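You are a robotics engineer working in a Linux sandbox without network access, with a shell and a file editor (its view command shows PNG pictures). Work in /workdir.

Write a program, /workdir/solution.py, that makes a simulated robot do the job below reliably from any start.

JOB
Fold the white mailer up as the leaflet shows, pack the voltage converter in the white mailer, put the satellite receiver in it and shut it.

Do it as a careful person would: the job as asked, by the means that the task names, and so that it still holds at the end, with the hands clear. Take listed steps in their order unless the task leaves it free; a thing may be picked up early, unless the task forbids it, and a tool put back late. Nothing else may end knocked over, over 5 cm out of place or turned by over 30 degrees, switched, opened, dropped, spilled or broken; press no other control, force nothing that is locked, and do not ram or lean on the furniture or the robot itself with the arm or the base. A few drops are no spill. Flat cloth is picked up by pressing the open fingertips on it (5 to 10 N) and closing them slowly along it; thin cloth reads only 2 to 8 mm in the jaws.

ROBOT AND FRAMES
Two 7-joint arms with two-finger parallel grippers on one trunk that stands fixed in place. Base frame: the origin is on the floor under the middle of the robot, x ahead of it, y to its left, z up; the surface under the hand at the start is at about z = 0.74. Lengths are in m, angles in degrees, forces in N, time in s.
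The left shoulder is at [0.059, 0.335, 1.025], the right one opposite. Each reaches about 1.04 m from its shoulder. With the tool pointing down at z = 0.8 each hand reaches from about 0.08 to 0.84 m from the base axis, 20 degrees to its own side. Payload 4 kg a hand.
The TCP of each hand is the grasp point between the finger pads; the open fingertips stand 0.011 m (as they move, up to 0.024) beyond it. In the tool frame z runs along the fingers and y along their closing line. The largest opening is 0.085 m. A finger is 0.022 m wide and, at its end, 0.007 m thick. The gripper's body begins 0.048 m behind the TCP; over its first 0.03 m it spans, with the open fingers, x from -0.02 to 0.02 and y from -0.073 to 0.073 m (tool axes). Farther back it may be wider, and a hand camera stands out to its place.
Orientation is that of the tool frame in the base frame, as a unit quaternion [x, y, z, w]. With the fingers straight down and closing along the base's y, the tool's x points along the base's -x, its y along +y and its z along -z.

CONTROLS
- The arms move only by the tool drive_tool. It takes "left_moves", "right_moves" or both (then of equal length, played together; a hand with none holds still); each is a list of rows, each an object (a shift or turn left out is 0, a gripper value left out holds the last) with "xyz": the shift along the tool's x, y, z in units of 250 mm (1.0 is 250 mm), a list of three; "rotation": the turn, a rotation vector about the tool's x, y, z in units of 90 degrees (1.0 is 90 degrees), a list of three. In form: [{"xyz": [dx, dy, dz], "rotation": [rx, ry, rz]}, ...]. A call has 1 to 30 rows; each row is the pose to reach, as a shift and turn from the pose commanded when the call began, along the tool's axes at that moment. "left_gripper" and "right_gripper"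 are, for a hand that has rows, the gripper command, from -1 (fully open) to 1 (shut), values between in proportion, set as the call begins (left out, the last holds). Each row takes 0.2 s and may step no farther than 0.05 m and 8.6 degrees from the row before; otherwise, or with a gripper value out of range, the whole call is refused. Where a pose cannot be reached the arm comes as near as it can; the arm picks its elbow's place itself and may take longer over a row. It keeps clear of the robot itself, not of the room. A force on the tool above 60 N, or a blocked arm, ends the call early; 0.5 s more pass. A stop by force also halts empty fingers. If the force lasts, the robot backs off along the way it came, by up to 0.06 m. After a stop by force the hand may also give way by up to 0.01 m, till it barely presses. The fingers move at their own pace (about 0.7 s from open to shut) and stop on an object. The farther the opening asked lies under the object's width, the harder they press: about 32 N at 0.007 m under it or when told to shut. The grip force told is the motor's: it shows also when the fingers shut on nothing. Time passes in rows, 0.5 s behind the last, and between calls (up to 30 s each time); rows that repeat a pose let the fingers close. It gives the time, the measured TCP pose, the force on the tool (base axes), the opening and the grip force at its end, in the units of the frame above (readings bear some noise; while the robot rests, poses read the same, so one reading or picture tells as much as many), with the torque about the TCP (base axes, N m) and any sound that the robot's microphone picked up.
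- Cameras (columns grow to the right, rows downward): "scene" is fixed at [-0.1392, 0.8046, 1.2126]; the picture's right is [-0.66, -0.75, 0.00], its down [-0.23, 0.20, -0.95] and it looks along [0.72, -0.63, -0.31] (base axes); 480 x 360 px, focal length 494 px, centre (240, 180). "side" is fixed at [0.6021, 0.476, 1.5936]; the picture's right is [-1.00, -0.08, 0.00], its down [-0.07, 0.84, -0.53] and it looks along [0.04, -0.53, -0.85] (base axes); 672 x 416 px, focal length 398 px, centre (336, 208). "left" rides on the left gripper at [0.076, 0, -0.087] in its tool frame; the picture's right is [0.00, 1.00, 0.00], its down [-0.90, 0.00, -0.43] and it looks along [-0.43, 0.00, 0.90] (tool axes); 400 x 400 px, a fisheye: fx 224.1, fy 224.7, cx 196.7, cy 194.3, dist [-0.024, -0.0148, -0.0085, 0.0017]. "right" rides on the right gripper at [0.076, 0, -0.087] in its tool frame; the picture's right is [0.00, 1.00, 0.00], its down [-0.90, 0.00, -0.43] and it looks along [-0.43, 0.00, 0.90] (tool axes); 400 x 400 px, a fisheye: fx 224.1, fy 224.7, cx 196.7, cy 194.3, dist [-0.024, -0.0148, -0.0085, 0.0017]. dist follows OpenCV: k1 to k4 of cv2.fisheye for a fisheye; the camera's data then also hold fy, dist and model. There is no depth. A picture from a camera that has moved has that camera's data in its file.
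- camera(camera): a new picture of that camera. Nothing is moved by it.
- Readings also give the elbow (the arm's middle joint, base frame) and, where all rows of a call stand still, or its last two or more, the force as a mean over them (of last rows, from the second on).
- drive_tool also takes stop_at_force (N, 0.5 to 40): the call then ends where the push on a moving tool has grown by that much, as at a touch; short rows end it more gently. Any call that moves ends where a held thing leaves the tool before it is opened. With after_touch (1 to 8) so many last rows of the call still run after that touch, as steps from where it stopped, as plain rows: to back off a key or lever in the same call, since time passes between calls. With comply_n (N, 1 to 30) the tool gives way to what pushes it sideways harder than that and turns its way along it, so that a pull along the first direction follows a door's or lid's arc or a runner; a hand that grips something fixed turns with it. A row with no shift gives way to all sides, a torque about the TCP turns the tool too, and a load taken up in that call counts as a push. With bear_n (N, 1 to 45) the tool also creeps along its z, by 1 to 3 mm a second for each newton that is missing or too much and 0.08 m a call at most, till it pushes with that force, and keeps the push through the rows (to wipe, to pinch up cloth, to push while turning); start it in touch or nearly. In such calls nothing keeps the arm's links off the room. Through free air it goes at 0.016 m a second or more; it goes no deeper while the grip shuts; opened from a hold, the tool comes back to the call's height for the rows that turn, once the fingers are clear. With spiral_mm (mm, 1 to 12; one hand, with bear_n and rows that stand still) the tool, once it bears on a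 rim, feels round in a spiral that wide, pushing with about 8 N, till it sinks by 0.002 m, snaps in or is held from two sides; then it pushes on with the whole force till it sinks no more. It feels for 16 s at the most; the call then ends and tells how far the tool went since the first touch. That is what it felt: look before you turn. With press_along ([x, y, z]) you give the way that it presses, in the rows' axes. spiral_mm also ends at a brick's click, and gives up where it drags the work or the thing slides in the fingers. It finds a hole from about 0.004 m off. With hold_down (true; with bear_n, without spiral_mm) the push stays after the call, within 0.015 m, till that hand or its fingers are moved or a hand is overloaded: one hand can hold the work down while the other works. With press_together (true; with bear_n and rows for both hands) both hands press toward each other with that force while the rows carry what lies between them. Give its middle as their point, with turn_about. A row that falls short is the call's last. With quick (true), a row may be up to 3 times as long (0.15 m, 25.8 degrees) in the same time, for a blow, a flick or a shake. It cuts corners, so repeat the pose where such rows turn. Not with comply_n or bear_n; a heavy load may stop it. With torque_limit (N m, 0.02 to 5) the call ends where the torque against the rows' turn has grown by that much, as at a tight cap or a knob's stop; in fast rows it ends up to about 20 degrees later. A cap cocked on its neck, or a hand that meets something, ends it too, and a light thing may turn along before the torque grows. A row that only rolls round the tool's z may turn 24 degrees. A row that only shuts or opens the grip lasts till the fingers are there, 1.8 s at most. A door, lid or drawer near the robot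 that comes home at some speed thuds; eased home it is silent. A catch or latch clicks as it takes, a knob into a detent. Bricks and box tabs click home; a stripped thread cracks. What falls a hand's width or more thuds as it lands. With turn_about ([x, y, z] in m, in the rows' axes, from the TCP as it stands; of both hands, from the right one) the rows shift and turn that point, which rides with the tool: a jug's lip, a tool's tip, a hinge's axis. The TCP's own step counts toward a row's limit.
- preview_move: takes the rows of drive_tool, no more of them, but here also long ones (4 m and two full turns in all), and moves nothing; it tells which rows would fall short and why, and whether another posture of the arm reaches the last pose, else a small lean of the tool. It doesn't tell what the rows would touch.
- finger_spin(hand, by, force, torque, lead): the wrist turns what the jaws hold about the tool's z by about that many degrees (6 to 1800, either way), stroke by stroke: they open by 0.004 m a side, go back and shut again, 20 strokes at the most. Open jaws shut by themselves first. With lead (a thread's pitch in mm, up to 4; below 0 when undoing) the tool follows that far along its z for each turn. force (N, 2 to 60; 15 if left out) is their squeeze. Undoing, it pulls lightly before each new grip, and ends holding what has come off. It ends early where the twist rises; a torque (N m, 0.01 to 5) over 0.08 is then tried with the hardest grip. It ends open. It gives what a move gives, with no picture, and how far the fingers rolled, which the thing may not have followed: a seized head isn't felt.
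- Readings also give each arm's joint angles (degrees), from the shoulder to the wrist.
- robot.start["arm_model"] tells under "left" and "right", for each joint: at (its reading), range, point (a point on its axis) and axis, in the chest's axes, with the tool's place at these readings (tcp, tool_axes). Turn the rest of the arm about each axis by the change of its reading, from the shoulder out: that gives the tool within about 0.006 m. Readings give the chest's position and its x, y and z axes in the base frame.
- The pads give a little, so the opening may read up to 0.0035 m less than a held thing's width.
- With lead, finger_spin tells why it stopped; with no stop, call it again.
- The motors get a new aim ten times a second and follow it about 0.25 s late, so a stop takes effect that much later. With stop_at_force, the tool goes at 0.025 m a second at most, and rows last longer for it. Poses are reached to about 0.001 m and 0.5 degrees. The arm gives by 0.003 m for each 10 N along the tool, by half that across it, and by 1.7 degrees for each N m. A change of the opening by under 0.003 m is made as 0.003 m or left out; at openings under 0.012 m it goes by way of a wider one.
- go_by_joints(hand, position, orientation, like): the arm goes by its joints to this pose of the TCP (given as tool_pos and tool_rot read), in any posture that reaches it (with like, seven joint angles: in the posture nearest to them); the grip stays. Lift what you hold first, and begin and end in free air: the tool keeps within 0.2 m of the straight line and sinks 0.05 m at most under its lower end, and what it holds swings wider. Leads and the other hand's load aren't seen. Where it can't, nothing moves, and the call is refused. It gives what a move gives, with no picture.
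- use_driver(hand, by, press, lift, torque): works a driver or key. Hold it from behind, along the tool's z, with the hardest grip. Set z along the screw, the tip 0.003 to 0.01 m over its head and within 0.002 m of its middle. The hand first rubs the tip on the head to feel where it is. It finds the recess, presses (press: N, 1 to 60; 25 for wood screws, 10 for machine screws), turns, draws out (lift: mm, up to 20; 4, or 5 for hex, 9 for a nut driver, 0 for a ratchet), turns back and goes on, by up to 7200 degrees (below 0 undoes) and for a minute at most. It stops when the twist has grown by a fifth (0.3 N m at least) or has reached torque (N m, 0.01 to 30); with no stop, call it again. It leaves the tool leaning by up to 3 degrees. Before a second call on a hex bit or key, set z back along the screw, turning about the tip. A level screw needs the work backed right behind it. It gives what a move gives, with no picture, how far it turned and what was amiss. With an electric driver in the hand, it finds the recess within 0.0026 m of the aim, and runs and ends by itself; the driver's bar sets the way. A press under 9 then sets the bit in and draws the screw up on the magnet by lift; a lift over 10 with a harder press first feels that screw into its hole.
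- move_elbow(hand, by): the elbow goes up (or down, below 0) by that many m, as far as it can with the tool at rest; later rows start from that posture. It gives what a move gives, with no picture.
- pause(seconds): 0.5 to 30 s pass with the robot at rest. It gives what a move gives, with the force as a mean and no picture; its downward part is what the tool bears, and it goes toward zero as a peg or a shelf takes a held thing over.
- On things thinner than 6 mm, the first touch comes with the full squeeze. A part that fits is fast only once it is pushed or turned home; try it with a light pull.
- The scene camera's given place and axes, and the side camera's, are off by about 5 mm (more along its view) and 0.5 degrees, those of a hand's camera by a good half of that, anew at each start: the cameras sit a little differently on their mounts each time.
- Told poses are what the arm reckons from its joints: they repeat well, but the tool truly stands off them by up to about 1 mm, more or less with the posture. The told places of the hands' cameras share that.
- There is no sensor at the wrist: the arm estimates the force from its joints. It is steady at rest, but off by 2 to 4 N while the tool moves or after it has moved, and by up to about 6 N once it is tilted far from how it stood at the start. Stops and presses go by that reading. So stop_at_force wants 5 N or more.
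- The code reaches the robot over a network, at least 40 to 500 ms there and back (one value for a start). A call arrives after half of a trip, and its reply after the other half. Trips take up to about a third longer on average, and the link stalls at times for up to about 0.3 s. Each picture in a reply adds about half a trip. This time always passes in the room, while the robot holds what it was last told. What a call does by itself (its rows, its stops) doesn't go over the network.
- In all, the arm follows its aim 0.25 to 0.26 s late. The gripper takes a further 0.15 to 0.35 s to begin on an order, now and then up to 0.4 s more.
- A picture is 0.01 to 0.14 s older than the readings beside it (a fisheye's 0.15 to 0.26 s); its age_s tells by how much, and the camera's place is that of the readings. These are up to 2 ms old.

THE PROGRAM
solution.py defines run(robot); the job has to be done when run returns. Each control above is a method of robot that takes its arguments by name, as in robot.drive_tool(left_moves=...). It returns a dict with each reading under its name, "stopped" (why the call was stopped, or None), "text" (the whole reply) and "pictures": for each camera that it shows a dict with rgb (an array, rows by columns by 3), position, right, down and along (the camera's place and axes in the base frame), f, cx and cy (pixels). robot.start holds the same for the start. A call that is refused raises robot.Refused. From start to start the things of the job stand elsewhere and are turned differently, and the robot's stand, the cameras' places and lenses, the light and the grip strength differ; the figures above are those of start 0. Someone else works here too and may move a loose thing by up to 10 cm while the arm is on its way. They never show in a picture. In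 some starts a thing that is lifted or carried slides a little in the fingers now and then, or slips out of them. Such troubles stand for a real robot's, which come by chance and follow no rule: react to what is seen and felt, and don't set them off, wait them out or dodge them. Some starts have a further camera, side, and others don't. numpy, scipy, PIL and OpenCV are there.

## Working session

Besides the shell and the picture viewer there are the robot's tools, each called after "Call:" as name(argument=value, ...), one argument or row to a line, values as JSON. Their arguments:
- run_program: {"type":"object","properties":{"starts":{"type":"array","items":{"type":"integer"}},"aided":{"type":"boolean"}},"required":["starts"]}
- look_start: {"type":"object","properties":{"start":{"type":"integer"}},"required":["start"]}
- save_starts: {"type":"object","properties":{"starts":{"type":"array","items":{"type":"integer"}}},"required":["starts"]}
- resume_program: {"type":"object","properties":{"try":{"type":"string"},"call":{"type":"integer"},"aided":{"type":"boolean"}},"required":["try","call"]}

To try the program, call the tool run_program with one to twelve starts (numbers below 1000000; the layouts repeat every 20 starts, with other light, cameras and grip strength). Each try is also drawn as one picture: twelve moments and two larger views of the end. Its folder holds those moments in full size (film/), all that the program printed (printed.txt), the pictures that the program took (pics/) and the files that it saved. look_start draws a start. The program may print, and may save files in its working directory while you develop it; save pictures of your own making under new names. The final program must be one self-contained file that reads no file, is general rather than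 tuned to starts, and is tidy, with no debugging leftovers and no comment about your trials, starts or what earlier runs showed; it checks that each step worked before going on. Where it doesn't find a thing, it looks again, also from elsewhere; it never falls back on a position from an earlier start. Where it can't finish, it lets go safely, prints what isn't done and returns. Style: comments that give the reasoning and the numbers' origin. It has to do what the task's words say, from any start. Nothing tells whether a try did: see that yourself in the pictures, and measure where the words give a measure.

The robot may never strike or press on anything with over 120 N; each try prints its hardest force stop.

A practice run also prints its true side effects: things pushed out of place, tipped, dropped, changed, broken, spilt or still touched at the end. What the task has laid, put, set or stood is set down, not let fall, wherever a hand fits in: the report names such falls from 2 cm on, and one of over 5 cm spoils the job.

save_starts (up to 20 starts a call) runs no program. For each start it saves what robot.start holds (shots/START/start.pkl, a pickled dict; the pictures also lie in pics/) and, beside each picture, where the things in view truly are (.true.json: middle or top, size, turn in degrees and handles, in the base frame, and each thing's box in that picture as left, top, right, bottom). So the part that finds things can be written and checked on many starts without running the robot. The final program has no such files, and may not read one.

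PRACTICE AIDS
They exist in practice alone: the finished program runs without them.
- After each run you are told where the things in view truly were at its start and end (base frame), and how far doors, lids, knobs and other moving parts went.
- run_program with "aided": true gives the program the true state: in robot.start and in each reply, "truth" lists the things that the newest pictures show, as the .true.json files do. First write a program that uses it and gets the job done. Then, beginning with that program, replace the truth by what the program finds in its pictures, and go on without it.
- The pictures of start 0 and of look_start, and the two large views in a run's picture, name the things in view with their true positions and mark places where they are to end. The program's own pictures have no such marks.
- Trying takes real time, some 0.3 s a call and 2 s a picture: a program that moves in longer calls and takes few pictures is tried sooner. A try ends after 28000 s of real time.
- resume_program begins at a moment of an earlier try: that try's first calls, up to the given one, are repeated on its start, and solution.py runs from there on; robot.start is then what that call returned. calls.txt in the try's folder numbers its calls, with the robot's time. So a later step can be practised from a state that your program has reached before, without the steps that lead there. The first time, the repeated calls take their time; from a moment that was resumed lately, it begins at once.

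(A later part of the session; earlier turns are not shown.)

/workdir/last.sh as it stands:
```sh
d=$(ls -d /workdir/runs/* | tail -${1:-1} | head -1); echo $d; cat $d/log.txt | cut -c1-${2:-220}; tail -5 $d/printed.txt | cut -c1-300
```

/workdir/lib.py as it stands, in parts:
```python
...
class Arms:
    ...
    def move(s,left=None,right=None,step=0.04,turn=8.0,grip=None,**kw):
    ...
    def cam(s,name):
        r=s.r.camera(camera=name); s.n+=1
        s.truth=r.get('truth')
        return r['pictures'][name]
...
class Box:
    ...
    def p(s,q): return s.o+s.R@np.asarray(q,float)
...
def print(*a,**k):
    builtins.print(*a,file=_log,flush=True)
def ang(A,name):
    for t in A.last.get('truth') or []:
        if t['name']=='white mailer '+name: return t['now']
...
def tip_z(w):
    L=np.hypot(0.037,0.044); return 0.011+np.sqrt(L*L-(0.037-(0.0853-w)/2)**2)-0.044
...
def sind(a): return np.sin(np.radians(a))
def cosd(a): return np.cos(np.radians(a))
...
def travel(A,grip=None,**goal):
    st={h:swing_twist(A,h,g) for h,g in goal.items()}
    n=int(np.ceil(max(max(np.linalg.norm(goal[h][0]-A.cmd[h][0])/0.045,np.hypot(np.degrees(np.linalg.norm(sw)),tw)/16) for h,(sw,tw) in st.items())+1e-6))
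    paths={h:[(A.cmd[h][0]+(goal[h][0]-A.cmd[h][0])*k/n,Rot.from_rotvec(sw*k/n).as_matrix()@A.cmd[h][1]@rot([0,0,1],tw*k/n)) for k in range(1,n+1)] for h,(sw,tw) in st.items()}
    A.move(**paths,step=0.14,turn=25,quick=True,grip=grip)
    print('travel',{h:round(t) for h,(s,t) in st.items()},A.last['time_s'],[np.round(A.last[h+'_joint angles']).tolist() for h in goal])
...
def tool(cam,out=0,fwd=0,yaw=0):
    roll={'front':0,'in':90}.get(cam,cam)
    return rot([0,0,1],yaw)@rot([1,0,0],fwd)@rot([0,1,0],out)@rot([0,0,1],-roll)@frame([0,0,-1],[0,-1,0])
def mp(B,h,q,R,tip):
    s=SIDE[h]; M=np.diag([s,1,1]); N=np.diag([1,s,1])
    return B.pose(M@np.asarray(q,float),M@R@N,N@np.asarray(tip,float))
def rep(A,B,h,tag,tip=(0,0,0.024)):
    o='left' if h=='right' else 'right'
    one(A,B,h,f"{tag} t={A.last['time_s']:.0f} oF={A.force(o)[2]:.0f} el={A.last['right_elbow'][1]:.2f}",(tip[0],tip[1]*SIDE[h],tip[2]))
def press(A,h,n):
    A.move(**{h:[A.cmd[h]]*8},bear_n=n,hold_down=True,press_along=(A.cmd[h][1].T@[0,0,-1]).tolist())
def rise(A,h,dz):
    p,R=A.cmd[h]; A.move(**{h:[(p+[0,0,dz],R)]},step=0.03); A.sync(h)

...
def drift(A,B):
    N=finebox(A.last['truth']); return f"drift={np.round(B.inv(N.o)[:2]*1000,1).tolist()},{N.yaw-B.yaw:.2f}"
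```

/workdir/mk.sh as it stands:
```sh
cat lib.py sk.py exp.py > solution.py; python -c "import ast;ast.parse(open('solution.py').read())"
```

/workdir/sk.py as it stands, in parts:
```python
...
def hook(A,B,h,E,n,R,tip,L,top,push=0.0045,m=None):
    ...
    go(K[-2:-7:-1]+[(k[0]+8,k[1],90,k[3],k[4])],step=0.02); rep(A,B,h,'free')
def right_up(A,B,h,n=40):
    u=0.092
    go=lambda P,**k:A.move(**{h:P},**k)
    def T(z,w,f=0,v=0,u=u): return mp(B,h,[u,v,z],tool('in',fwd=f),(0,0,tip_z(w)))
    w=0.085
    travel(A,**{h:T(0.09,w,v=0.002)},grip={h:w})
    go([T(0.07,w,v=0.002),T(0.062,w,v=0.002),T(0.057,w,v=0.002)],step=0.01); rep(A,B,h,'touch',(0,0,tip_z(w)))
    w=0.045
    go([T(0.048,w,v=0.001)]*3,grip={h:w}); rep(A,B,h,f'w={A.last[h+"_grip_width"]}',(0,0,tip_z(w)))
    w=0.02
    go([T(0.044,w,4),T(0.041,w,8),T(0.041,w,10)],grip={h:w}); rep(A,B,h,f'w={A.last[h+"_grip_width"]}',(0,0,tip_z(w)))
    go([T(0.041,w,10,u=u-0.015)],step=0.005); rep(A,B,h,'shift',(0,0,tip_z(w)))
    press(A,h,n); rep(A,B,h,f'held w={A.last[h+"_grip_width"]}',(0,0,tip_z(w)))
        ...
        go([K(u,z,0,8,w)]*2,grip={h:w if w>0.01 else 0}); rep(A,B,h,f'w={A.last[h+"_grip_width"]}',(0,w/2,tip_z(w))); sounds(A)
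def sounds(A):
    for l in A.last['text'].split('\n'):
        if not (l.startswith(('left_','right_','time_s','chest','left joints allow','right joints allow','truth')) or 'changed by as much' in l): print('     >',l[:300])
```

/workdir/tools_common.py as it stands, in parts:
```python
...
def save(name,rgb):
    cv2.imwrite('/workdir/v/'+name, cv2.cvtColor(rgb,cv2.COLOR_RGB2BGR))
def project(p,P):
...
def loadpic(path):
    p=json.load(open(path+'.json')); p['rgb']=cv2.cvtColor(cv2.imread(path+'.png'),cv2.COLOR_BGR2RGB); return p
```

Call:
resume_program(
  try="035_start4",
  call=75,
  aided=true,
)

```text
start 4: the program ran to its end; ended at 195 s after 10 calls; force stops 0; side effects: pm box right side is still touched; pm box right inner is still touched; picture: runs/038_start4/film.png
truly, at the start (base frame, m): white mailer middle [0.368, 0.089, 0.741], turned -97.0 degrees; voltage converter middle [0.596, -0.269, 0.761], turned 116.0 degrees; white mailer inside top [0.372, 0.088, 0.743], turned -97.0 degrees; satellite receiver middle [0.512, -0.311, 0.761], turned 116.0 degrees; small work board middle [0.554, -0.29, 0.746], turned 116.0 degrees; white mailer back wall middle [0.452, 0.078, 0.741], turned to -0.0 degrees (shut 90.0, open 0.0); white mailer lid middle [0.534, 0.068, 0.741], turned to -0.0 degrees (shut 90.0, open 0.0); white mailer left back ear middle [0.464, 0.192, 0.741], turned to 0.0 degrees (shut 90.0, open 0.0); white mailer right back ear middle [0.437, -0.034, 0.741], turned to 0.0 degrees (shut 90.0, open 0.0); white mailer left lid wing middle [0.547, 0.172, 0.741], turned to 0.0 degrees (shut 90.0, open 0.0); white mailer right lid wing middle [0.522, -0.035, 0.741], turned to 0.0 degrees (shut 90.0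, open 0.0); white mailer left outer wall middle [0.383, 0.212, 0.741], turned to -0.0 degrees (shut 90.0, open 0.0); white mailer right outer wall middle [0.353, -0.034, 0.741], turned to -0.0 degrees (shut 90.0, open 0.0); white mailer tuck flap middle [0.613, 0.059, 0.741], turned to -0.0 degrees (shut 90.0, open 0.0); white mailer front wall middle [0.285, 0.099, 0.741], turned to 0.0 degrees (shut 90.0, open 0.0); white mailer left wall top middle [0.387, 0.246, 0.741], turned to 0.0 degrees (shut 90.0, open 0.0)
truly, at the end (base frame, m): white mailer middle [0.365, 0.078, 0.741], turned -96.0 degrees; voltage converter middle [0.596, -0.269, 0.761], turned 116.0 degrees; white mailer inside top [0.369, 0.078, 0.743], turned -96.0 degrees; satellite receiver middle [0.512, -0.311, 0.761], turned 116.0 degrees; white mailer right inner wall middle [0.357, 0.002, 0.778], turned to 92.0 degrees (shut 90.0, open 0.0); white mailer right outer wall middle [0.355, -0.015, 0.772], turned to 88.7 degrees (shut 90.0, open 0.0); white mailer right wall top middle [0.356, -0.013, 0.804], turned to 65.2 degrees (shut 90.0, open 0.0); white mailer right front ear middle [0.321, -0.008, 0.774], turned to 89.2 degrees (shut 90.0, open 0.0); white mailer right back ear middle [0.391, -0.015, 0.774], turned to 89.2 degrees (shut 90.0, open 0.0); white mailer left lid wing middle [0.45, 0.174, 0.853], turned to -0.6 degrees (shut 90.0, open 0.0); white mailer left back ear middle [0.41, 0.166, 0.774], turned to 86.0 degrees (shut 90.0, open 0.0); white mailer left front ear middle [0.339, 0.173, 0.774], turned to 86.3 degrees (shut 90.0, open 0.0); white mailer front wall middle [0.306, 0.084, 0.771], turned to 80.2 degrees (shut 90.0, open 0.0); white mailer back wall middle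 [0.424, 0.072, 0.772], turned to 80.2 degrees (shut 90.0, open 0.0); white mailer lid middle [0.439, 0.07, 0.853], turned to -0.7 degrees (shut 90.0, open 0.0); white mailer left outer wall middle [0.378, 0.202, 0.742], turned to 0.0 degrees (shut 90.0, open 0.0)
truly, parts that move: white mailer back wall turns from 90 (shut) to 0 (open) degrees: -0 at the start, -0 to 92.6 on the way, 80.2 at the end; white mailer lid turns from 90 (shut) to 0 (open) degrees: -0 at the start, -4.8 to -0 on the way, -0.7 at the end; white mailer left back ear turns from 90 (shut) to 0 (open) degrees: 0 at the start, 0 to 106.1 on the way, 86 at the end; white mailer right back ear turns from 90 (shut) to 0 (open) degrees: 0 at the start, 0 to 89.8 on the way, 89.2 at the end; white mailer left lid wing turns from 90 (shut) to 0 (open) degrees: 0 at the start, -0.6 to 0 on the way, -0.6 at the end; white mailer right lid wing turns from 90 (shut) to 0 (open) degrees: 0 at the start, -2.7 to 1.4 on the way, -1.4 at the end; white mailer left outer wall turns from 90 (shut) to 0 (open) degrees: -0 at the start, -0 to 0.1 on the way, 0 at the end; white mailer right outer wall turns from 90 (shut) to 0 (open) degrees: -0 at the start, -0 to 89.9 on the way, 88.7 at the end
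```

```bash
cd /workdir && ./last.sh 1 240 | sed -E 's/ (LFE|LBE|LLW|RLW)=[-0-9.]+//g'
```

```text
/workdir/runs/038_start4
   STOPPED: stopped in row 5 (left hand): the held thing left the tool; the commanded pose is now the measured one
[1] lifted w=0.0504 t=184 oF=3 el=-0.09 STOP tip=[72.7, 1.0, 31.7] F=[-1.8, -1.5, 2.0] M[0.368, 0.089, 0.741] -96.0 tilt0 RIW=49.3 RWT=79.7 ROW=87.6 RFE=89.0 RBE=89.0 FW=81.4 BW=81.4
     > stopped in row 5 (left hand): the held thing left the tool; the commanded pose is now the measured one
[2] lifted w=0.0504 t=185 oF=-2 el=-0.09 tip=[72.6, 0.8, 31.8] F=[-1.5, -1.5, 2.4] M[0.367, 0.088, 0.741] -96.0 tilt0 RIW=48.8 RWT=79.8 ROW=87.6 RFE=89.0 RBE=89.0 FW=81.4 BW=81.4 L=-1.0
[3] sq w=0.0336 t=186 oF=-2 el=-0.09 tip=[79.6, 0.0, 25.0] F=[-0.8, -1.8, 1.2] M[0.367, 0.088, 0.741] -96.0 tilt0 RIW=70.1 RWT=78.5 ROW=88.6 RFE=89.8 RBE=89.8 FW=81.4 BW=81.4 L=-0.9
[4] sq w=0.0244 t=187 oF=-2 el=-0.09 tip=[84.3, -0.0, 20.5] F=[-0.9, -1.2, 2.7] M[0.367, 0.088, 0.741] -96.0 tilt0 RIW=83.9 ROW=88.9 RWT=77.6 RFE=89.6 RBE=89.6 FW=81.5 BW=81.5 L=-0.9
[5] sq w=0.0187 t=189 oF=-2 el=-0.09 tip=[88.5, -0.2, 16.2] F=[-1.6, -1.9, 1.9] M[0.367, 0.086, 0.741] -96.0 tilt0 RIW=92.5 ROW=89.1 RWT=76.7 RFE=89.3 RBE=89.3 FW=81.6 BW=81.7 L=-0.8
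[6] sq w=0.0168 t=191 oF=-2 el=-0.09 tip=[90.3, -0.1, 14.7] F=[-0.7, -1.9, 3.8] M[0.367, 0.085, 0.741] -96.0 tilt0 RIW=97.1 ROW=89.3 RWT=74.4 RFE=89.5 RBE=89.5 FW=81.6 BW=81.7 L=-0.8
[7] sq w=0.0144 t=192 oF=-2 el=-0.09 tip=[90.9, -0.1, 14.8] F=[-1.4, -1.6, 5.2] M[0.367, 0.085, 0.741] -96.0 tilt0 RIW=103.3 ROW=89.5 RWT=71.0 RFE=89.5 RBE=89.5 FW=81.6 L=-0.8 BW=81.7
[8] sq w=0.0092 t=193 oF=-2 el=-0.09 tip=[90.8, -0.2, 14.6] F=[0.1, -1.6, 5.6] M[0.368, 0.088, 0.741] -97.0 tilt0 RIW=110.6 ROW=89.9 RWT=69.5 RFE=89.5 RBE=89.5 L=-0.8 FW=81.7 BW=81.7
[9] open w=0.0307 t=195 oF=-2 el=-0.09 tip=[90.8, -0.4, 14.6] F=[-0.7, -1.4, 0.9] M[0.365, 0.078, 0.741] -96.0 tilt0 RIW=92.0 ROW=88.7 RWT=65.2 RFE=89.2 RBE=89.2 FW=80.2 BW=80.2 L=-0.7
```

```bash
cd /workdir && ls runs/038_start4/pics runs/03[0-7]_start4/pics | tr '\n' ' '; tail -4 runs/038_start4/calls.txt
cat > exp.py <<'E'
def run(robot):
    A=Arms(robot); B=Box(0.368,0.088,-97.0); h='left'
    go=lambda P,**k:A.move(**{h:P},**k)
    # close views of the left slots and tabs
    travel(A,left=mp(B,h,[0.15,0,0.10],tool('in'),(0,0,0.011)),grip={h:0.085})
    go([mp(B,h,[0.16,0,0.02],tool('in'),(0,0,0.011))]); A.move(left=[A.cmd[h]]*2); A.cam('left')
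    go([mp(B,h,[0.16,0,0.05],tool('in'),(0,0,0.011)),mp(B,h,[0.27,0,0.05],tool('in'),(0,0,0.011)),mp(B,h,[0.27,0,0.015],tool('in'),(0,0,0.011))]); A.move(left=[A.cmd[h]]*2); A.cam('left')
    go([mp(B,h,[0.27,0,0.12],tool('in'),(0,0,0.011)),mp(B,h,[0.05,-0.005,0.12],tool('in',20,12),(0,0,0.011))]); A.move(left=[A.cmd[h]]*2); A.cam('left')
    print(drift(A,B))
E
./mk.sh
```

```text
runs/030_start4/pics: 000_left.json 000_left.png 000_right.json 000_right.png 000_scene.json 000_scene.png 000_side.json 000_side.png 058_scene.json 058_scene.png  runs/032_start4/pics: 086_scene.json 086_scene.png 087_left.json 087_left.png 088_right.json 088_right.png  runs/033_start4/pics: 103_scene.json 103_scene.png 104_left.json 104_left.png 105_right.json 105_right.png 106_side.json 106_side.png  runs/034_start4/pics: 111_scene.json 111_scene.png 112_left.json 112_left.png 113_right.json 113_right.png 114_side.json 114_side.png  runs/035_start4/pics: 111_scene.json 111_scene.png 112_left.json 112_left.png 113_right.json 113_right.png 114_side.json 114_side.png  runs/036_start4/pics: 119_right.json 119_right.png  runs/037_start4/pics: 130_right.json 130_right.png  runs/038_start4/pics: 119_right.json 119_right.png 82 191.9 s drive_tool
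83 193.0 s drive_tool
84 195.0 s drive_tool
85 195.2 s camera
```

Call:
resume_program(
  try="038_start4",
  call=83,
  aided=true,
)

```text
start 4: the program ran to its end; ended at 204 s after 10 calls; force stops 0; side effects: pm box right side is still touched; pm box right inner is still touched; picture: runs/039_start4/film.png
truly, at the start (base frame, m): white mailer middle [0.368, 0.089, 0.741], turned -97.0 degrees; voltage converter middle [0.596, -0.269, 0.761], turned 116.0 degrees; white mailer inside top [0.372, 0.088, 0.743], turned -97.0 degrees; satellite receiver middle [0.512, -0.311, 0.761], turned 116.0 degrees; small work board middle [0.554, -0.29, 0.746], turned 116.0 degrees; white mailer back wall middle [0.452, 0.078, 0.741], turned to -0.0 degrees (shut 90.0, open 0.0); white mailer lid middle [0.534, 0.068, 0.741], turned to -0.0 degrees (shut 90.0, open 0.0); white mailer left back ear middle [0.464, 0.192, 0.741], turned to 0.0 degrees (shut 90.0, open 0.0); white mailer right back ear middle [0.437, -0.034, 0.741], turned to 0.0 degrees (shut 90.0, open 0.0); white mailer left lid wing middle [0.547, 0.172, 0.741], turned to 0.0 degrees (shut 90.0, open 0.0); white mailer right lid wing middle [0.522, -0.035, 0.741], turned to 0.0 degrees (shut 90.0, open 0.0); white mailer left outer wall middle [0.383, 0.212, 0.741], turned to -0.0 degrees (shut 90.0, open 0.0); white mailer right outer wall middle [0.353, -0.034, 0.741], turned to -0.0 degrees (shut 90.0, open 0.0); white mailer tuck flap middle [0.613, 0.059, 0.741], turned to -0.0 degrees (shut 90.0, open 0.0); white mailer front wall middle [0.285, 0.099, 0.741], turned to 0.0 degrees (shut 90.0, open 0.0); white mailer left wall top middle [0.387, 0.246, 0.741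], turned to 0.0 degrees (shut 90.0, open 0.0)
truly, at the end (base frame, m): white mailer middle [0.368, 0.088, 0.741], turned -97.0 degrees; voltage converter middle [0.596, -0.269, 0.761], turned 116.0 degrees; white mailer inside top [0.372, 0.088, 0.743], turned -97.0 degrees; satellite receiver middle [0.512, -0.311, 0.761], turned 116.0 degrees; white mailer right inner wall middle [0.357, 0.002, 0.775], turned to 110.7 degrees (shut 90.0, open 0.0); white mailer right outer wall middle [0.357, -0.005, 0.772], turned to 89.9 degrees (shut 90.0, open 0.0); white mailer right wall top middle [0.357, -0.001, 0.804], turned to 69.4 degrees (shut 90.0, open 0.0); white mailer right front ear middle [0.323, 0.003, 0.774], turned to 89.5 degrees (shut 90.0, open 0.0); white mailer right back ear middle [0.391, -0.005, 0.774], turned to 89.5 degrees (shut 90.0, open 0.0); white mailer left lid wing middle [0.451, 0.183, 0.854], turned to -0.6 degrees (shut 90.0, open 0.0); white mailer lid middle [0.438, 0.08, 0.854], turned to -0.8 degrees (shut 90.0, open 0.0); white mailer front wall middle [0.31, 0.095, 0.771], turned to 81.9 degrees (shut 90.0, open 0.0); white mailer right lid wing middle [0.426, -0.024, 0.854], turned to -1.4 degrees (shut 90.0, open 0.0); white mailer left front ear middle [0.344, 0.183, 0.774], turned to 86.4 degrees (shut 90.0, open 0.0); white mailer back wall middle [0.426, 0.081, 0.772], turned to 81.9 degrees (shut 90.0, open 0.0); white mailer left back ear middle [0.413, 0.175, 0.774], turned to 86.0 degrees (shut 90.0, open 0.0)
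truly, parts that move: white mailer back wall turns from 90 (shut) to 0 (open) degrees: -0 at the start, -0 to 91.3 on the way, 81.9 at the end; white mailer lid turns from 90 (shut) to 0 (open) degrees: -0 at the start, -1 to -0 on the way, -0.8 at the end; white mailer left back ear turns from 90 (shut) to 0 (open) degrees: 0 at the start, 0 to 105.5 on the way, 86 at the end; white mailer right back ear turns from 90 (shut) to 0 (open) degrees: 0 at the start, 0 to 89.8 on the way, 89.5 at the end; white mailer left lid wing turns from 90 (shut) to 0 (open) degrees: 0 at the start, -0.6 to 0 on the way, -0.6 at the end; white mailer right lid wing turns from 90 (shut) to 0 (open) degrees: 0 at the start, -1.4 to 0 on the way, -1.4 at the end; white mailer left outer wall turns from 90 (shut) to 0 (open) degrees: -0 at the start, -0 to -0 on the way, 0 at the end; white mailer right outer wall turns from 90 (shut) to 0 (open) degrees: -0 at the start, -0 to 89.9 on the way, 89.9 at the end
```

```bash
cd /workdir && ./last.sh 1 200; python - <<'E'
from tools_common import *
import glob
f=sorted(glob.glob('runs/039_start4/pics/*_left.png')); print(f)
c,s=np.cos(np.radians(-97)),np.sin(np.radians(-97))
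def rect(p,u0,u1,v0,v1,z,S=6000):
    U,V=np.meshgrid(np.arange(u0,u1,1/S),np.arange(v1,v0,-1/S))
    P=np.stack([0.368+c*U-s*V,0.088+s*U+c*V,np.full(U.shape,0.74+z)],-1)
    uv=project(p,P).astype(np.float32)
    im=cv2.remap(p['rgb'],uv[...,0],uv[...,1],cv2.INTER_CUBIC)
    for u in np.arange(np.ceil(u0*100)/100,u1,0.01):
        x=int((u-u0)*S); cv2.line(im,(x,0),(x,12),(255,0,0),1); cv2.putText(im,f'{abs(u)*1000:.0f}',(x-8,24),0,0.35,(255,0,0))
    return im
P=[loadpic(x[:-4]) for x in f[-3:]]
save('a.png',np.hstack([rect(P[0],-0.115,-0.06,-0.06,0.06,0.003),rect(P[1],-0.235,-0.14,-0.06,0.06,0.003),cv2.resize(P[2]['rgb'],(720,720),interpolation=cv2.INTER_CUBIC)[:720]]))
E
```

```text
/workdir/runs/039_start4
travel {'left': 0} 194.5 [[7.0, 22.0, -11.0, 122.0, 7.0, 36.0, 74.0]]
drift=[-0.2, -0.3],0.29
['runs/039_start4/pics/122_left.png', 'runs/039_start4/pics/126_left.png', 'runs/039_start4/pics/129_left.png']
```

View /workdir/v/a.png

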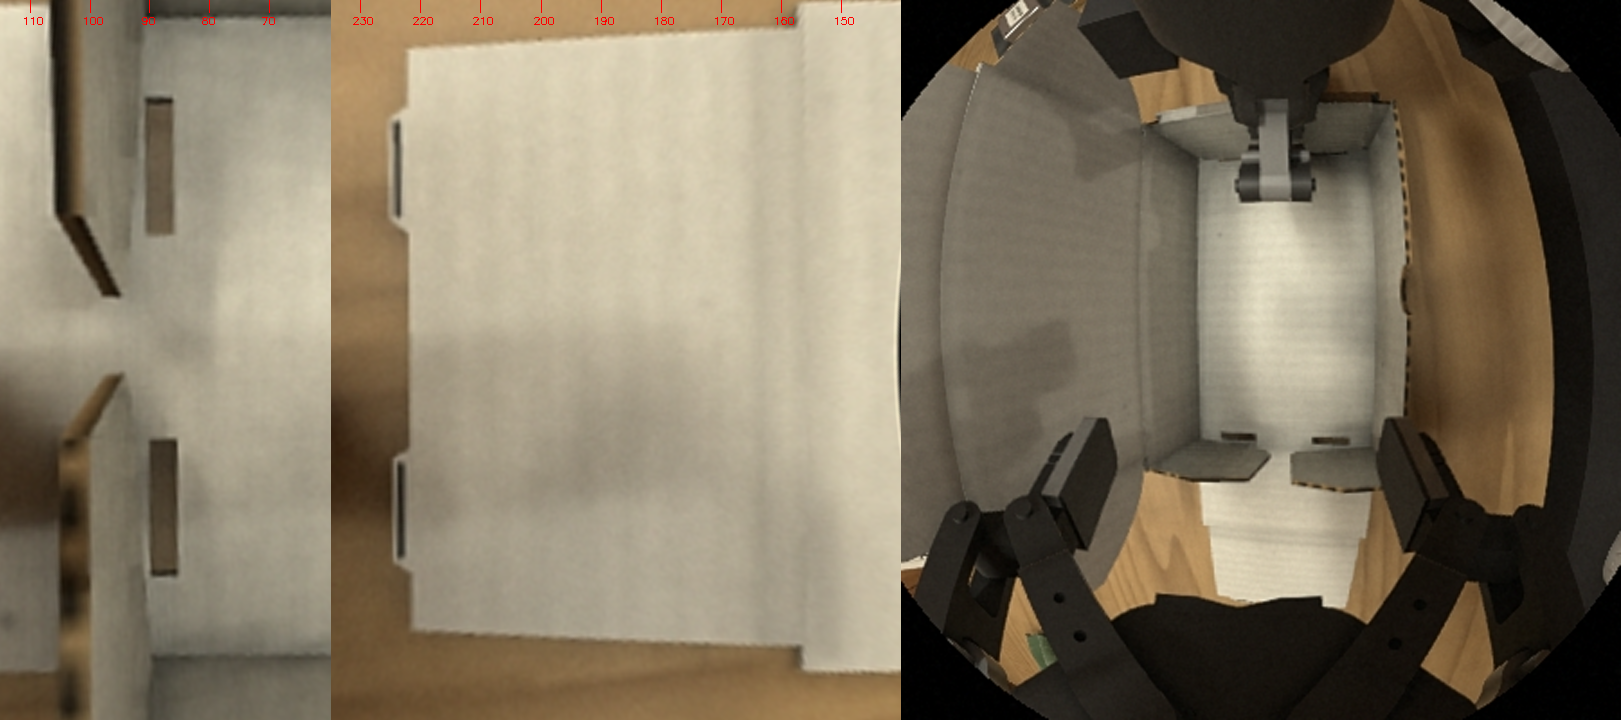

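```bash
cd /workdir && cat > exp.py <<'E'
def run(robot):
    A=Arms(robot); B=Box(0.3690,0.0885,-97.1); h='right'
    go=lambda P,**k:A.move(**{h:P},**k)
    def r(t): rep(A,B,h,f'{t} w={A.last[h+"_grip_width"]}'); sounds(A)
    for w in (0.0115,0.0105,0.0095,0.0085,0.0075):
        go([A.cmd[h]]*3,grip={h:0.02})
        go([A.cmd[h]]*5,grip={h:w}); r(f'{w}')
        if ang(A,'right wall top')>80: break
    go([A.cmd[h]]*3,grip={h:0.02}); r('open')
    A.cam('right')
E
./mk.sh
```

```text
(no output)
```

Call:
resume_program(
  try="038_start4",
  call=83,
  aided=true,
)

```text
start 4: the program ran to its end; ended at 215 s after 12 calls; force stops 0; side effects: pm box right side is still touched; pm box right inner is still touched; picture: runs/040_start4/film.png
truly, at the start (base frame, m): white mailer middle [0.368, 0.089, 0.741], turned -97.0 degrees; voltage converter middle [0.596, -0.269, 0.761], turned 116.0 degrees; white mailer inside top [0.372, 0.088, 0.743], turned -97.0 degrees; satellite receiver middle [0.512, -0.311, 0.761], turned 116.0 degrees; small work board middle [0.554, -0.29, 0.746], turned 116.0 degrees; white mailer back wall middle [0.452, 0.078, 0.741], turned to -0.0 degrees (shut 90.0, open 0.0); white mailer lid middle [0.534, 0.068, 0.741], turned to -0.0 degrees (shut 90.0, open 0.0); white mailer left back ear middle [0.464, 0.192, 0.741], turned to 0.0 degrees (shut 90.0, open 0.0); white mailer right back ear middle [0.437, -0.034, 0.741], turned to 0.0 degrees (shut 90.0, open 0.0); white mailer left lid wing middle [0.547, 0.172, 0.741], turned to 0.0 degrees (shut 90.0, open 0.0); white mailer right lid wing middle [0.522, -0.035, 0.741], turned to 0.0 degrees (shut 90.0, open 0.0); white mailer left outer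 wall middle [0.383, 0.212, 0.741], turned to -0.0 degrees (shut 90.0, open 0.0); white mailer right outer wall middle [0.353, -0.034, 0.741], turned to -0.0 degrees (shut 90.0, open 0.0); white mailer tuck flap middle [0.613, 0.059, 0.741], turned to -0.0 degrees (shut 90.0, open 0.0); white mailer front wall middle [0.285, 0.099, 0.741], turned to 0.0 degrees (shut 90.0, open 0.0); white mailer left wall top middle [0.387, 0.246, 0.741], turned to 0.0 degrees (shut 90.0, open 0.0)
truly, at the end (base frame, m): white mailer middle [0.367, 0.082, 0.741], turned -96.0 degrees; voltage converter middle [0.596, -0.269, 0.761], turned 116.0 degrees; white mailer inside top [0.371, 0.082, 0.743], turned -96.0 degrees; satellite receiver middle [0.512, -0.311, 0.761], turned 116.0 degrees; white mailer right inner wall middle [0.358, 0.002, 0.777], turned to 107.1 degrees (shut 90.0, open 0.0); white mailer right outer wall middle [0.356, -0.011, 0.772], turned to 89.4 degrees (shut 90.0, open 0.0); white mailer right wall top middle [0.357, -0.008, 0.804], turned to 59.8 degrees (shut 90.0, open 0.0); white mailer right front ear middle [0.322, -0.003, 0.774], turned to 89.4 degrees (shut 90.0, open 0.0); white mailer right back ear middle [0.392, -0.011, 0.774], turned to 89.4 degrees (shut 90.0, open 0.0); white mailer left lid wing middle [0.451, 0.178, 0.854], turned to -0.6 degrees (shut 90.0, open 0.0); white mailer left front ear middle [0.342, 0.177, 0.774], turned to 86.2 degrees (shut 90.0, open 0.0); white mailer left back ear middle [0.412, 0.169, 0.774], turned to 85.9 degrees (shut 90.0, open 0.0); white mailer front wall middle [0.308, 0.089, 0.771], turned to 80.8 degrees (shut 90.0, open 0.0); white mailer back wall middle [0.425, 0.076, 0.772], turned to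 80.8 degrees (shut 90.0, open 0.0); white mailer right lid wing middle [0.428, -0.03, 0.854], turned to -1.4 degrees (shut 90.0, open 0.0); white mailer lid middle [0.439, 0.074, 0.853], turned to -0.6 degrees (shut 90.0, open 0.0)
truly, parts that move: white mailer back wall turns from 90 (shut) to 0 (open) degrees: -0 at the start, -0 to 81.7 on the way, 80.8 at the end; white mailer lid turns from 90 (shut) to 0 (open) degrees: -0 at the start, -0.8 to -0 on the way, -0.6 at the end; white mailer left back ear turns from 90 (shut) to 0 (open) degrees: 0 at the start, 0 to 86 on the way, 85.9 at the end; white mailer right back ear turns from 90 (shut) to 0 (open) degrees: 0 at the start, 0 to 89.9 on the way, 89.4 at the end; white mailer left lid wing turns from 90 (shut) to 0 (open) degrees: 0 at the start, -0.6 to 0 on the way, -0.6 at the end; white mailer right lid wing turns from 90 (shut) to 0 (open) degrees: 0 at the start, -1.4 to 0 on the way, -1.4 at the end; white mailer left outer wall turns from 90 (shut) to 0 (open) degrees: -0 at the start, -0 to -0 on the way, -0 at the end; white mailer right outer wall turns from 90 (shut) to 0 (open) degrees: -0 at the start, -0 to 90.3 on the way, 89.4 at the end
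```

```bash
cd /workdir && ./last.sh 1 240 | sed -E 's/ (LFE|LBE|LLW|RLW)=[-0-9.]+//g'
```

```text
/workdir/runs/040_start4
[2] 0.0115 w=0.012 t=197 oF=-2 el=-0.09 tip=[90.9, -0.4, 14.6] F=[-0.5, -1.3, 0.8] M[0.367, 0.087, 0.742] -97.0 tilt0 RIW=109.3 ROW=89.8 RWT=67.7 RFE=89.8 RBE=89.8 FW=81.0 L=-0.8 BW=81.0
[4] 0.0105 w=0.0103 t=200 oF=-2 el=-0.09 tip=[90.9, -0.4, 14.6] F=[-0.8, -1.3, 0.8] M[0.368, 0.087, 0.741] -97.0 tilt0 RIW=113.0 ROW=90.0 RWT=65.4 RFE=89.7 RBE=89.7 FW=81.2 L=-0.7 BW=81.1
[6] 0.0095 w=0.0092 t=204 oF=-2 el=-0.09 tip=[91.0, -0.4, 14.6] F=[-1.0, -1.2, 0.8] M[0.368, 0.088, 0.742] -97.0 tilt0 RIW=115.4 ROW=90.2 RWT=64.3 RFE=89.9 RBE=89.9 FW=81.1 L=-0.7 BW=81.0
[8] 0.0085 w=0.0092 t=209 oF=-2 el=-0.09 tip=[91.0, -0.4, 14.7] F=[-1.0, -1.3, 0.7] M[0.368, 0.088, 0.741] -97.0 tilt0 RIW=116.7 ROW=90.3 RWT=63.0 RFE=89.9 RBE=89.9 FW=81.0 L=-0.6 BW=81.0
[10] 0.0075 w=0.0092 t=213 oF=-2 el=-0.09 tip=[91.0, -0.5, 14.7] F=[-1.1, -1.5, 0.7] M[0.368, 0.088, 0.742] -97.0 tilt0 RIW=116.4 ROW=90.2 RWT=63.3 RFE=89.8 RBE=89.8 FW=80.9 L=-0.6 BW=80.9
[11] open w=0.0208 t=214 oF=-2 el=-0.09 tip=[91.1, -0.5, 14.8] F=[-1.3, -1.4, 0.9] M[0.367, 0.082, 0.741] -96.0 tilt0 RIW=107.1 ROW=89.4 RWT=59.8 RFE=89.4 RBE=89.4 FW=80.8 BW=80.8 L=-0.6
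```

```bash
cd /workdir && python - <<'E'
s=open('sk.py').read()
i=s.index('def right_up('); j=s.index('def sounds')
s=s[:i]+'''def right_up(A,B,h,n=18):
    u=0.092
    go=lambda P,**k:A.move(**{h:P},**k)
    def T(z,w,f=0,v=0,u=u): return mp(B,h,[u,v,z],tool('in',fwd=f),(0,0,tip_z(w)))
    w=0.085
    travel(A,**{h:T(0.09,w,v=0.002)},grip={h:w})
    go([T(0.07,w,v=0.002),T(0.062,w,v=0.002),T(0.057,w,v=0.002)],step=0.01); rep(A,B,h,'touch',(0,0,tip_z(w)))
    w=0.045
    go([T(0.048,w,v=0.001)]*3,grip={h:w}); rep(A,B,h,f'w={A.last[h+"_grip_width"]}',(0,0,tip_z(w)))
    w=0.02
    go([T(0.044,w,4),T(0.041,w,8),T(0.041,w,10)],grip={h:w}); rep(A,B,h,f'w={A.last[h+"_grip_width"]}',(0,0,tip_z(w)))
    go([T(0.041,w,10,u=u-0.012)],step=0.005); rep(A,B,h,'shift',(0,0,tip_z(w)))
    press(A,h,n); rep(A,B,h,f'held w={A.last[h+"_grip_width"]}',(0,0,tip_z(w)))
def K(B,h,u,z,o,f,w): return mp(B,h,[u/1000,0,z/1000],tool('front',o,f),(0,w/2 if w else 0.0076,tip_z(w)))
def side_up(A,B,h,back=True):
    go=lambda P,**k:A.move(**{h:[K(B,h,*q) for q in P]},**k)
    R=tool('front',1); tip=(0,0.0076,0.024)
    travel(A,**{h:mp(B,h,[0.226,0,0.04],R,tip)},grip={h:0})
    hook(A,B,h,[0.219,0,0],[1,0,0],R,tip,0.085,35,0.0055)
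    arc=lambda a:(93.4+np.interp(a,[6,20],[121,115])*cosd(a),119*sind(a)-9,1,min(8,a/7),0)
    go([(228,3,1,0,0)]+[arc(a) for a in list(range(6,31,3))+list(range(35,71,5))],step=0.012); rep(A,B,h,'70',tip)
    if back:
        P=[(115,106,5,8,0),(97,107,10,8,0),(78,105,17,8,0),(62,97,25,8,0),(53,85,25,8,0)]
        go(P,step=0.008); rep(A,B,h,'150',tip)
        go(P[::-1]+[(140,92,5,8,0),(150,88,5,8,0)],step=0.012); rep(A,B,h,'back',tip)
def side_in(A,B,h):
    go=lambda P,**k:A.move(**{h:[K(B,h,*q) for q in P]},**k)
    w=0.05; tip=(0,w/2,tip_z(w))
    go([(150,90,5,8,w),(150,90,5,8,w),(125,100,5,8,w),(105,105,10,8,w),(85,105,17,8,w),(66,99,25,8,w),(55,86,30,8,w),(52,74,30,8,w)],grip={h:w},step=0.008); rep(A,B,h,'170',tip)
    go([(51,62,24,8,w),(49,48,14,8,w),(48,34,0,8,w)],step=0.006); rep(A,B,h,'220',tip)
    for u,z,w in ((62,26,0.035),(75,18,0.021),(84.5,14,0.0108),(85.2,14,0.0097)):
        go([(u,z,0,8,w)]*3,grip={h:w if w>0.01 else 0}); rep(A,B,h,f'w={A.last[h+"_grip_width"]}',(0,w/2,tip_z(w))); sounds(A)
'''+s[j:]
open('sk.py','w').write(s)
E
cat > exp.py <<'E'
def run(robot):
    A=Arms(robot); B=Box(0.3690,0.0885,-97.1)
    side_up(A,B,'left')
    rise(A,'right',0.09)
    right_up(A,B,'right')
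    side_in(A,B,'left')
    h='left'
    A.move(left=[A.cmd[h]]*3,grip={h:0.03}); rep(A,B,h,'open')
    A.cam('left'); A.cam('right')
E
./mk.sh; sed -n 49,53p runs/032_start4/calls.txt
```

```text
49 126.8 s drive_tool
50 129.1 s drive_tool
51 131.3 s drive_tool
52 132.7 s drive_tool
53 134.9 s drive_tool
```

Call:
resume_program(
  try="032_start4",
  call=51,
  aided=true,
)

```text
start 4: the program ran to its end; ended at 166 s after 12 calls; force stops 0; side effects: pm box is still touched; picture: runs/041_start4/film.png
truly, at the start (base frame, m): white mailer middle [0.368, 0.089, 0.741], turned -97.0 degrees; voltage converter middle [0.596, -0.269, 0.761], turned 116.0 degrees; white mailer inside top [0.372, 0.088, 0.743], turned -97.0 degrees; satellite receiver middle [0.512, -0.311, 0.761], turned 116.0 degrees; small work board middle [0.554, -0.29, 0.746], turned 116.0 degrees; white mailer back wall middle [0.452, 0.078, 0.741], turned to -0.0 degrees (shut 90.0, open 0.0); white mailer lid middle [0.534, 0.068, 0.741], turned to -0.0 degrees (shut 90.0, open 0.0); white mailer left back ear middle [0.464, 0.192, 0.741], turned to 0.0 degrees (shut 90.0, open 0.0); white mailer right back ear middle [0.437, -0.034, 0.741], turned to 0.0 degrees (shut 90.0, open 0.0); white mailer left lid wing middle [0.547, 0.172, 0.741], turned to 0.0 degrees (shut 90.0, open 0.0); white mailer right lid wing middle [0.522, -0.035, 0.741], turned to 0.0 degrees (shut 90.0, open 0.0); white mailer left outer wall middle [0.383, 0.212, 0.741], turned to -0.0 degrees (shut 90.0, open 0.0); white mailer right outer wall middle [0.353, -0.034, 0.741], turned to -0.0 degrees (shut 90.0, open 0.0); white mailer tuck flap middle [0.613, 0.059, 0.741], turned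 to -0.0 degrees (shut 90.0, open 0.0); white mailer front wall middle [0.285, 0.099, 0.741], turned to 0.0 degrees (shut 90.0, open 0.0); white mailer left wall top middle [0.387, 0.246, 0.741], turned to 0.0 degrees (shut 90.0, open 0.0)
truly, at the end (base frame, m): white mailer middle [0.37, 0.089, 0.741], turned -97.0 degrees; voltage converter middle [0.596, -0.269, 0.761], turned 116.0 degrees; white mailer inside top [0.374, 0.088, 0.743], turned -97.0 degrees; satellite receiver middle [0.512, -0.311, 0.761], turned 116.0 degrees; white mailer left inner wall middle [0.391, 0.278, 0.749], turned to 12.4 degrees (shut 90.0, open 0.0); white mailer right front ear middle [0.31, 0.004, 0.779], turned to 88.4 degrees (shut 90.0, open 0.0); white mailer right back ear middle [0.412, -0.008, 0.779], turned to 86.1 degrees (shut 90.0, open 0.0); white mailer front wall middle [0.3, 0.097, 0.767], turned to 57.9 degrees (shut 90.0, open 0.0); white mailer back wall middle [0.442, 0.08, 0.766], turned to 52.6 degrees (shut 90.0, open 0.0); white mailer left wall top middle [0.388, 0.246, 0.742], turned to 0.8 degrees (shut 90.0, open 0.0); white mailer right outer wall middle [0.355, -0.034, 0.742], turned to 0.0 degrees (shut 90.0, open 0.0); white mailer left outer wall middle [0.384, 0.212, 0.742], turned to 0.4 degrees (shut 90.0, open 0.0); white mailer right wall top middle [0.351, -0.068, 0.742], turned to -0.0 degrees (shut 90.0, open 0.0); white mailer left front ear middle [0.331, 0.185, 0.779], turned to 86.5 degrees (shut 90.0, open 0.0); white mailer left back ear middle [0.433, 0.174, 0.779], turned to 86.2 degrees (shut 90.0, open 0.0); white mailer lid middle [0.491, 0.075, 0.832], turned to 0.8 degrees (shut 90.0, open 0.0)
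truly, parts that move: white mailer back wall turns from 90 (shut) to 0 (open) degrees: -0 at the start, -0 to 69.8 on the way, 52.6 at the end; white mailer lid turns from 90 (shut) to 0 (open) degrees: -0 at the start, -0 to 1 on the way, 0.8 at the end; white mailer left back ear turns from 90 (shut) to 0 (open) degrees: 0 at the start, -1.1 to 169.6 on the way, 86.2 at the end; white mailer right back ear turns from 90 (shut) to 0 (open) degrees: 0 at the start, 0 to 86.1 on the way, 86.1 at the end; white mailer left lid wing turns from 90 (shut) to 0 (open) degrees: 0 at the start, 0 to 0 on the way, 0 at the end; white mailer right lid wing turns from 90 (shut) to 0 (open) degrees: 0 at the start, 0 to 1.4 on the way, 1.4 at the end; white mailer left outer wall turns from 90 (shut) to 0 (open) degrees: -0 at the start, -0 to 10.3 on the way, 0.4 at the end; white mailer right outer wall turns from 90 (shut) to 0 (open) degrees: -0 at the start, -0 to -0 on the way, 0 at the end
```

```bash
cd /workdir && ./last.sh 1 240 
```

```text
/workdir/runs/041_start4
travel {'left': 0} 132.7 [[-33.0, 39.0, -48.0, 124.0, 47.0, 38.0, 140.0]]
[3] push lag=5.3 d=-7.0 t=137 oF=45 el=-0.13 tip=[-217.3, 0.8, -0.1] F=[-10.9, -0.9, 4.2] M[0.369, 0.089, 0.741] -97.0 tilt0 RFE=88.4 RBE=86.1 FW=57.9 BW=52.6 LFE=86.5 LBE=86.2 L=0.9
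[4] rise lag=1.2 t=143 oF=45 el=-0.13 tip=[-198.3, 0.8, 46.0] F=[-2.4, -1.4, 0.4] M[0.369, 0.089, 0.741] -97.0 tilt0 LIW=31.6 RFE=88.4 RBE=86.1 FW=57.9 BW=52.6 LWT=14.8 LOW=0.7 LBE=86.2 LFE=86.5 L=0.9
[7] push lag=5.6 d=1.0 t=148 oF=45 el=-0.13 tip=[-223.9, 0.6, 0.2] F=[-10.5, 1.8, 4.0] M[0.369, 0.089, 0.741] -97.0 tilt0 LIW=9.8 RFE=88.4 RBE=86.1 FW=57.9 BW=52.6 LFE=86.5 LBE=86.2 L=0.8
[8] rise lag=0.4 t=154 oF=45 el=-0.13 tip=[-204.1, 0.6, 45.5] F=[-1.4, 0.0, 0.3] M[0.369, 0.089, 0.741] -97.0 tilt0 LIW=29.3 RFE=88.4 RBE=86.1 FW=57.9 LWT=12.4 BW=52.6 LOW=7.4 LBE=86.2 LFE=86.5 L=0.8
[10] push lag=5.1 d=-5.5 t=158 oF=45 el=-0.13 tip=[-223.4, 0.8, 0.2] F=[-12.0, 2.5, 3.3] M[0.369, 0.089, 0.741] -97.0 tilt0 LIW=12.9 RFE=88.4 LWT=0.8 RBE=86.1 FW=57.9 BW=52.6 LFE=86.5 LBE=86.2 L=0.8
[11] rise lag=-0.4 t=164 oF=45 el=-0.13 tip=[-202.8, 0.6, 45.7] F=[-1.7, 0.4, 0.0] M[0.37, 0.089, 0.741] -97.0 tilt0 LIW=28.4 RFE=88.4 LWT=12.0 RBE=86.1 FW=57.9 BW=52.6 LOW=10.3 LBE=86.2 LFE=86.5 L=0.8
```

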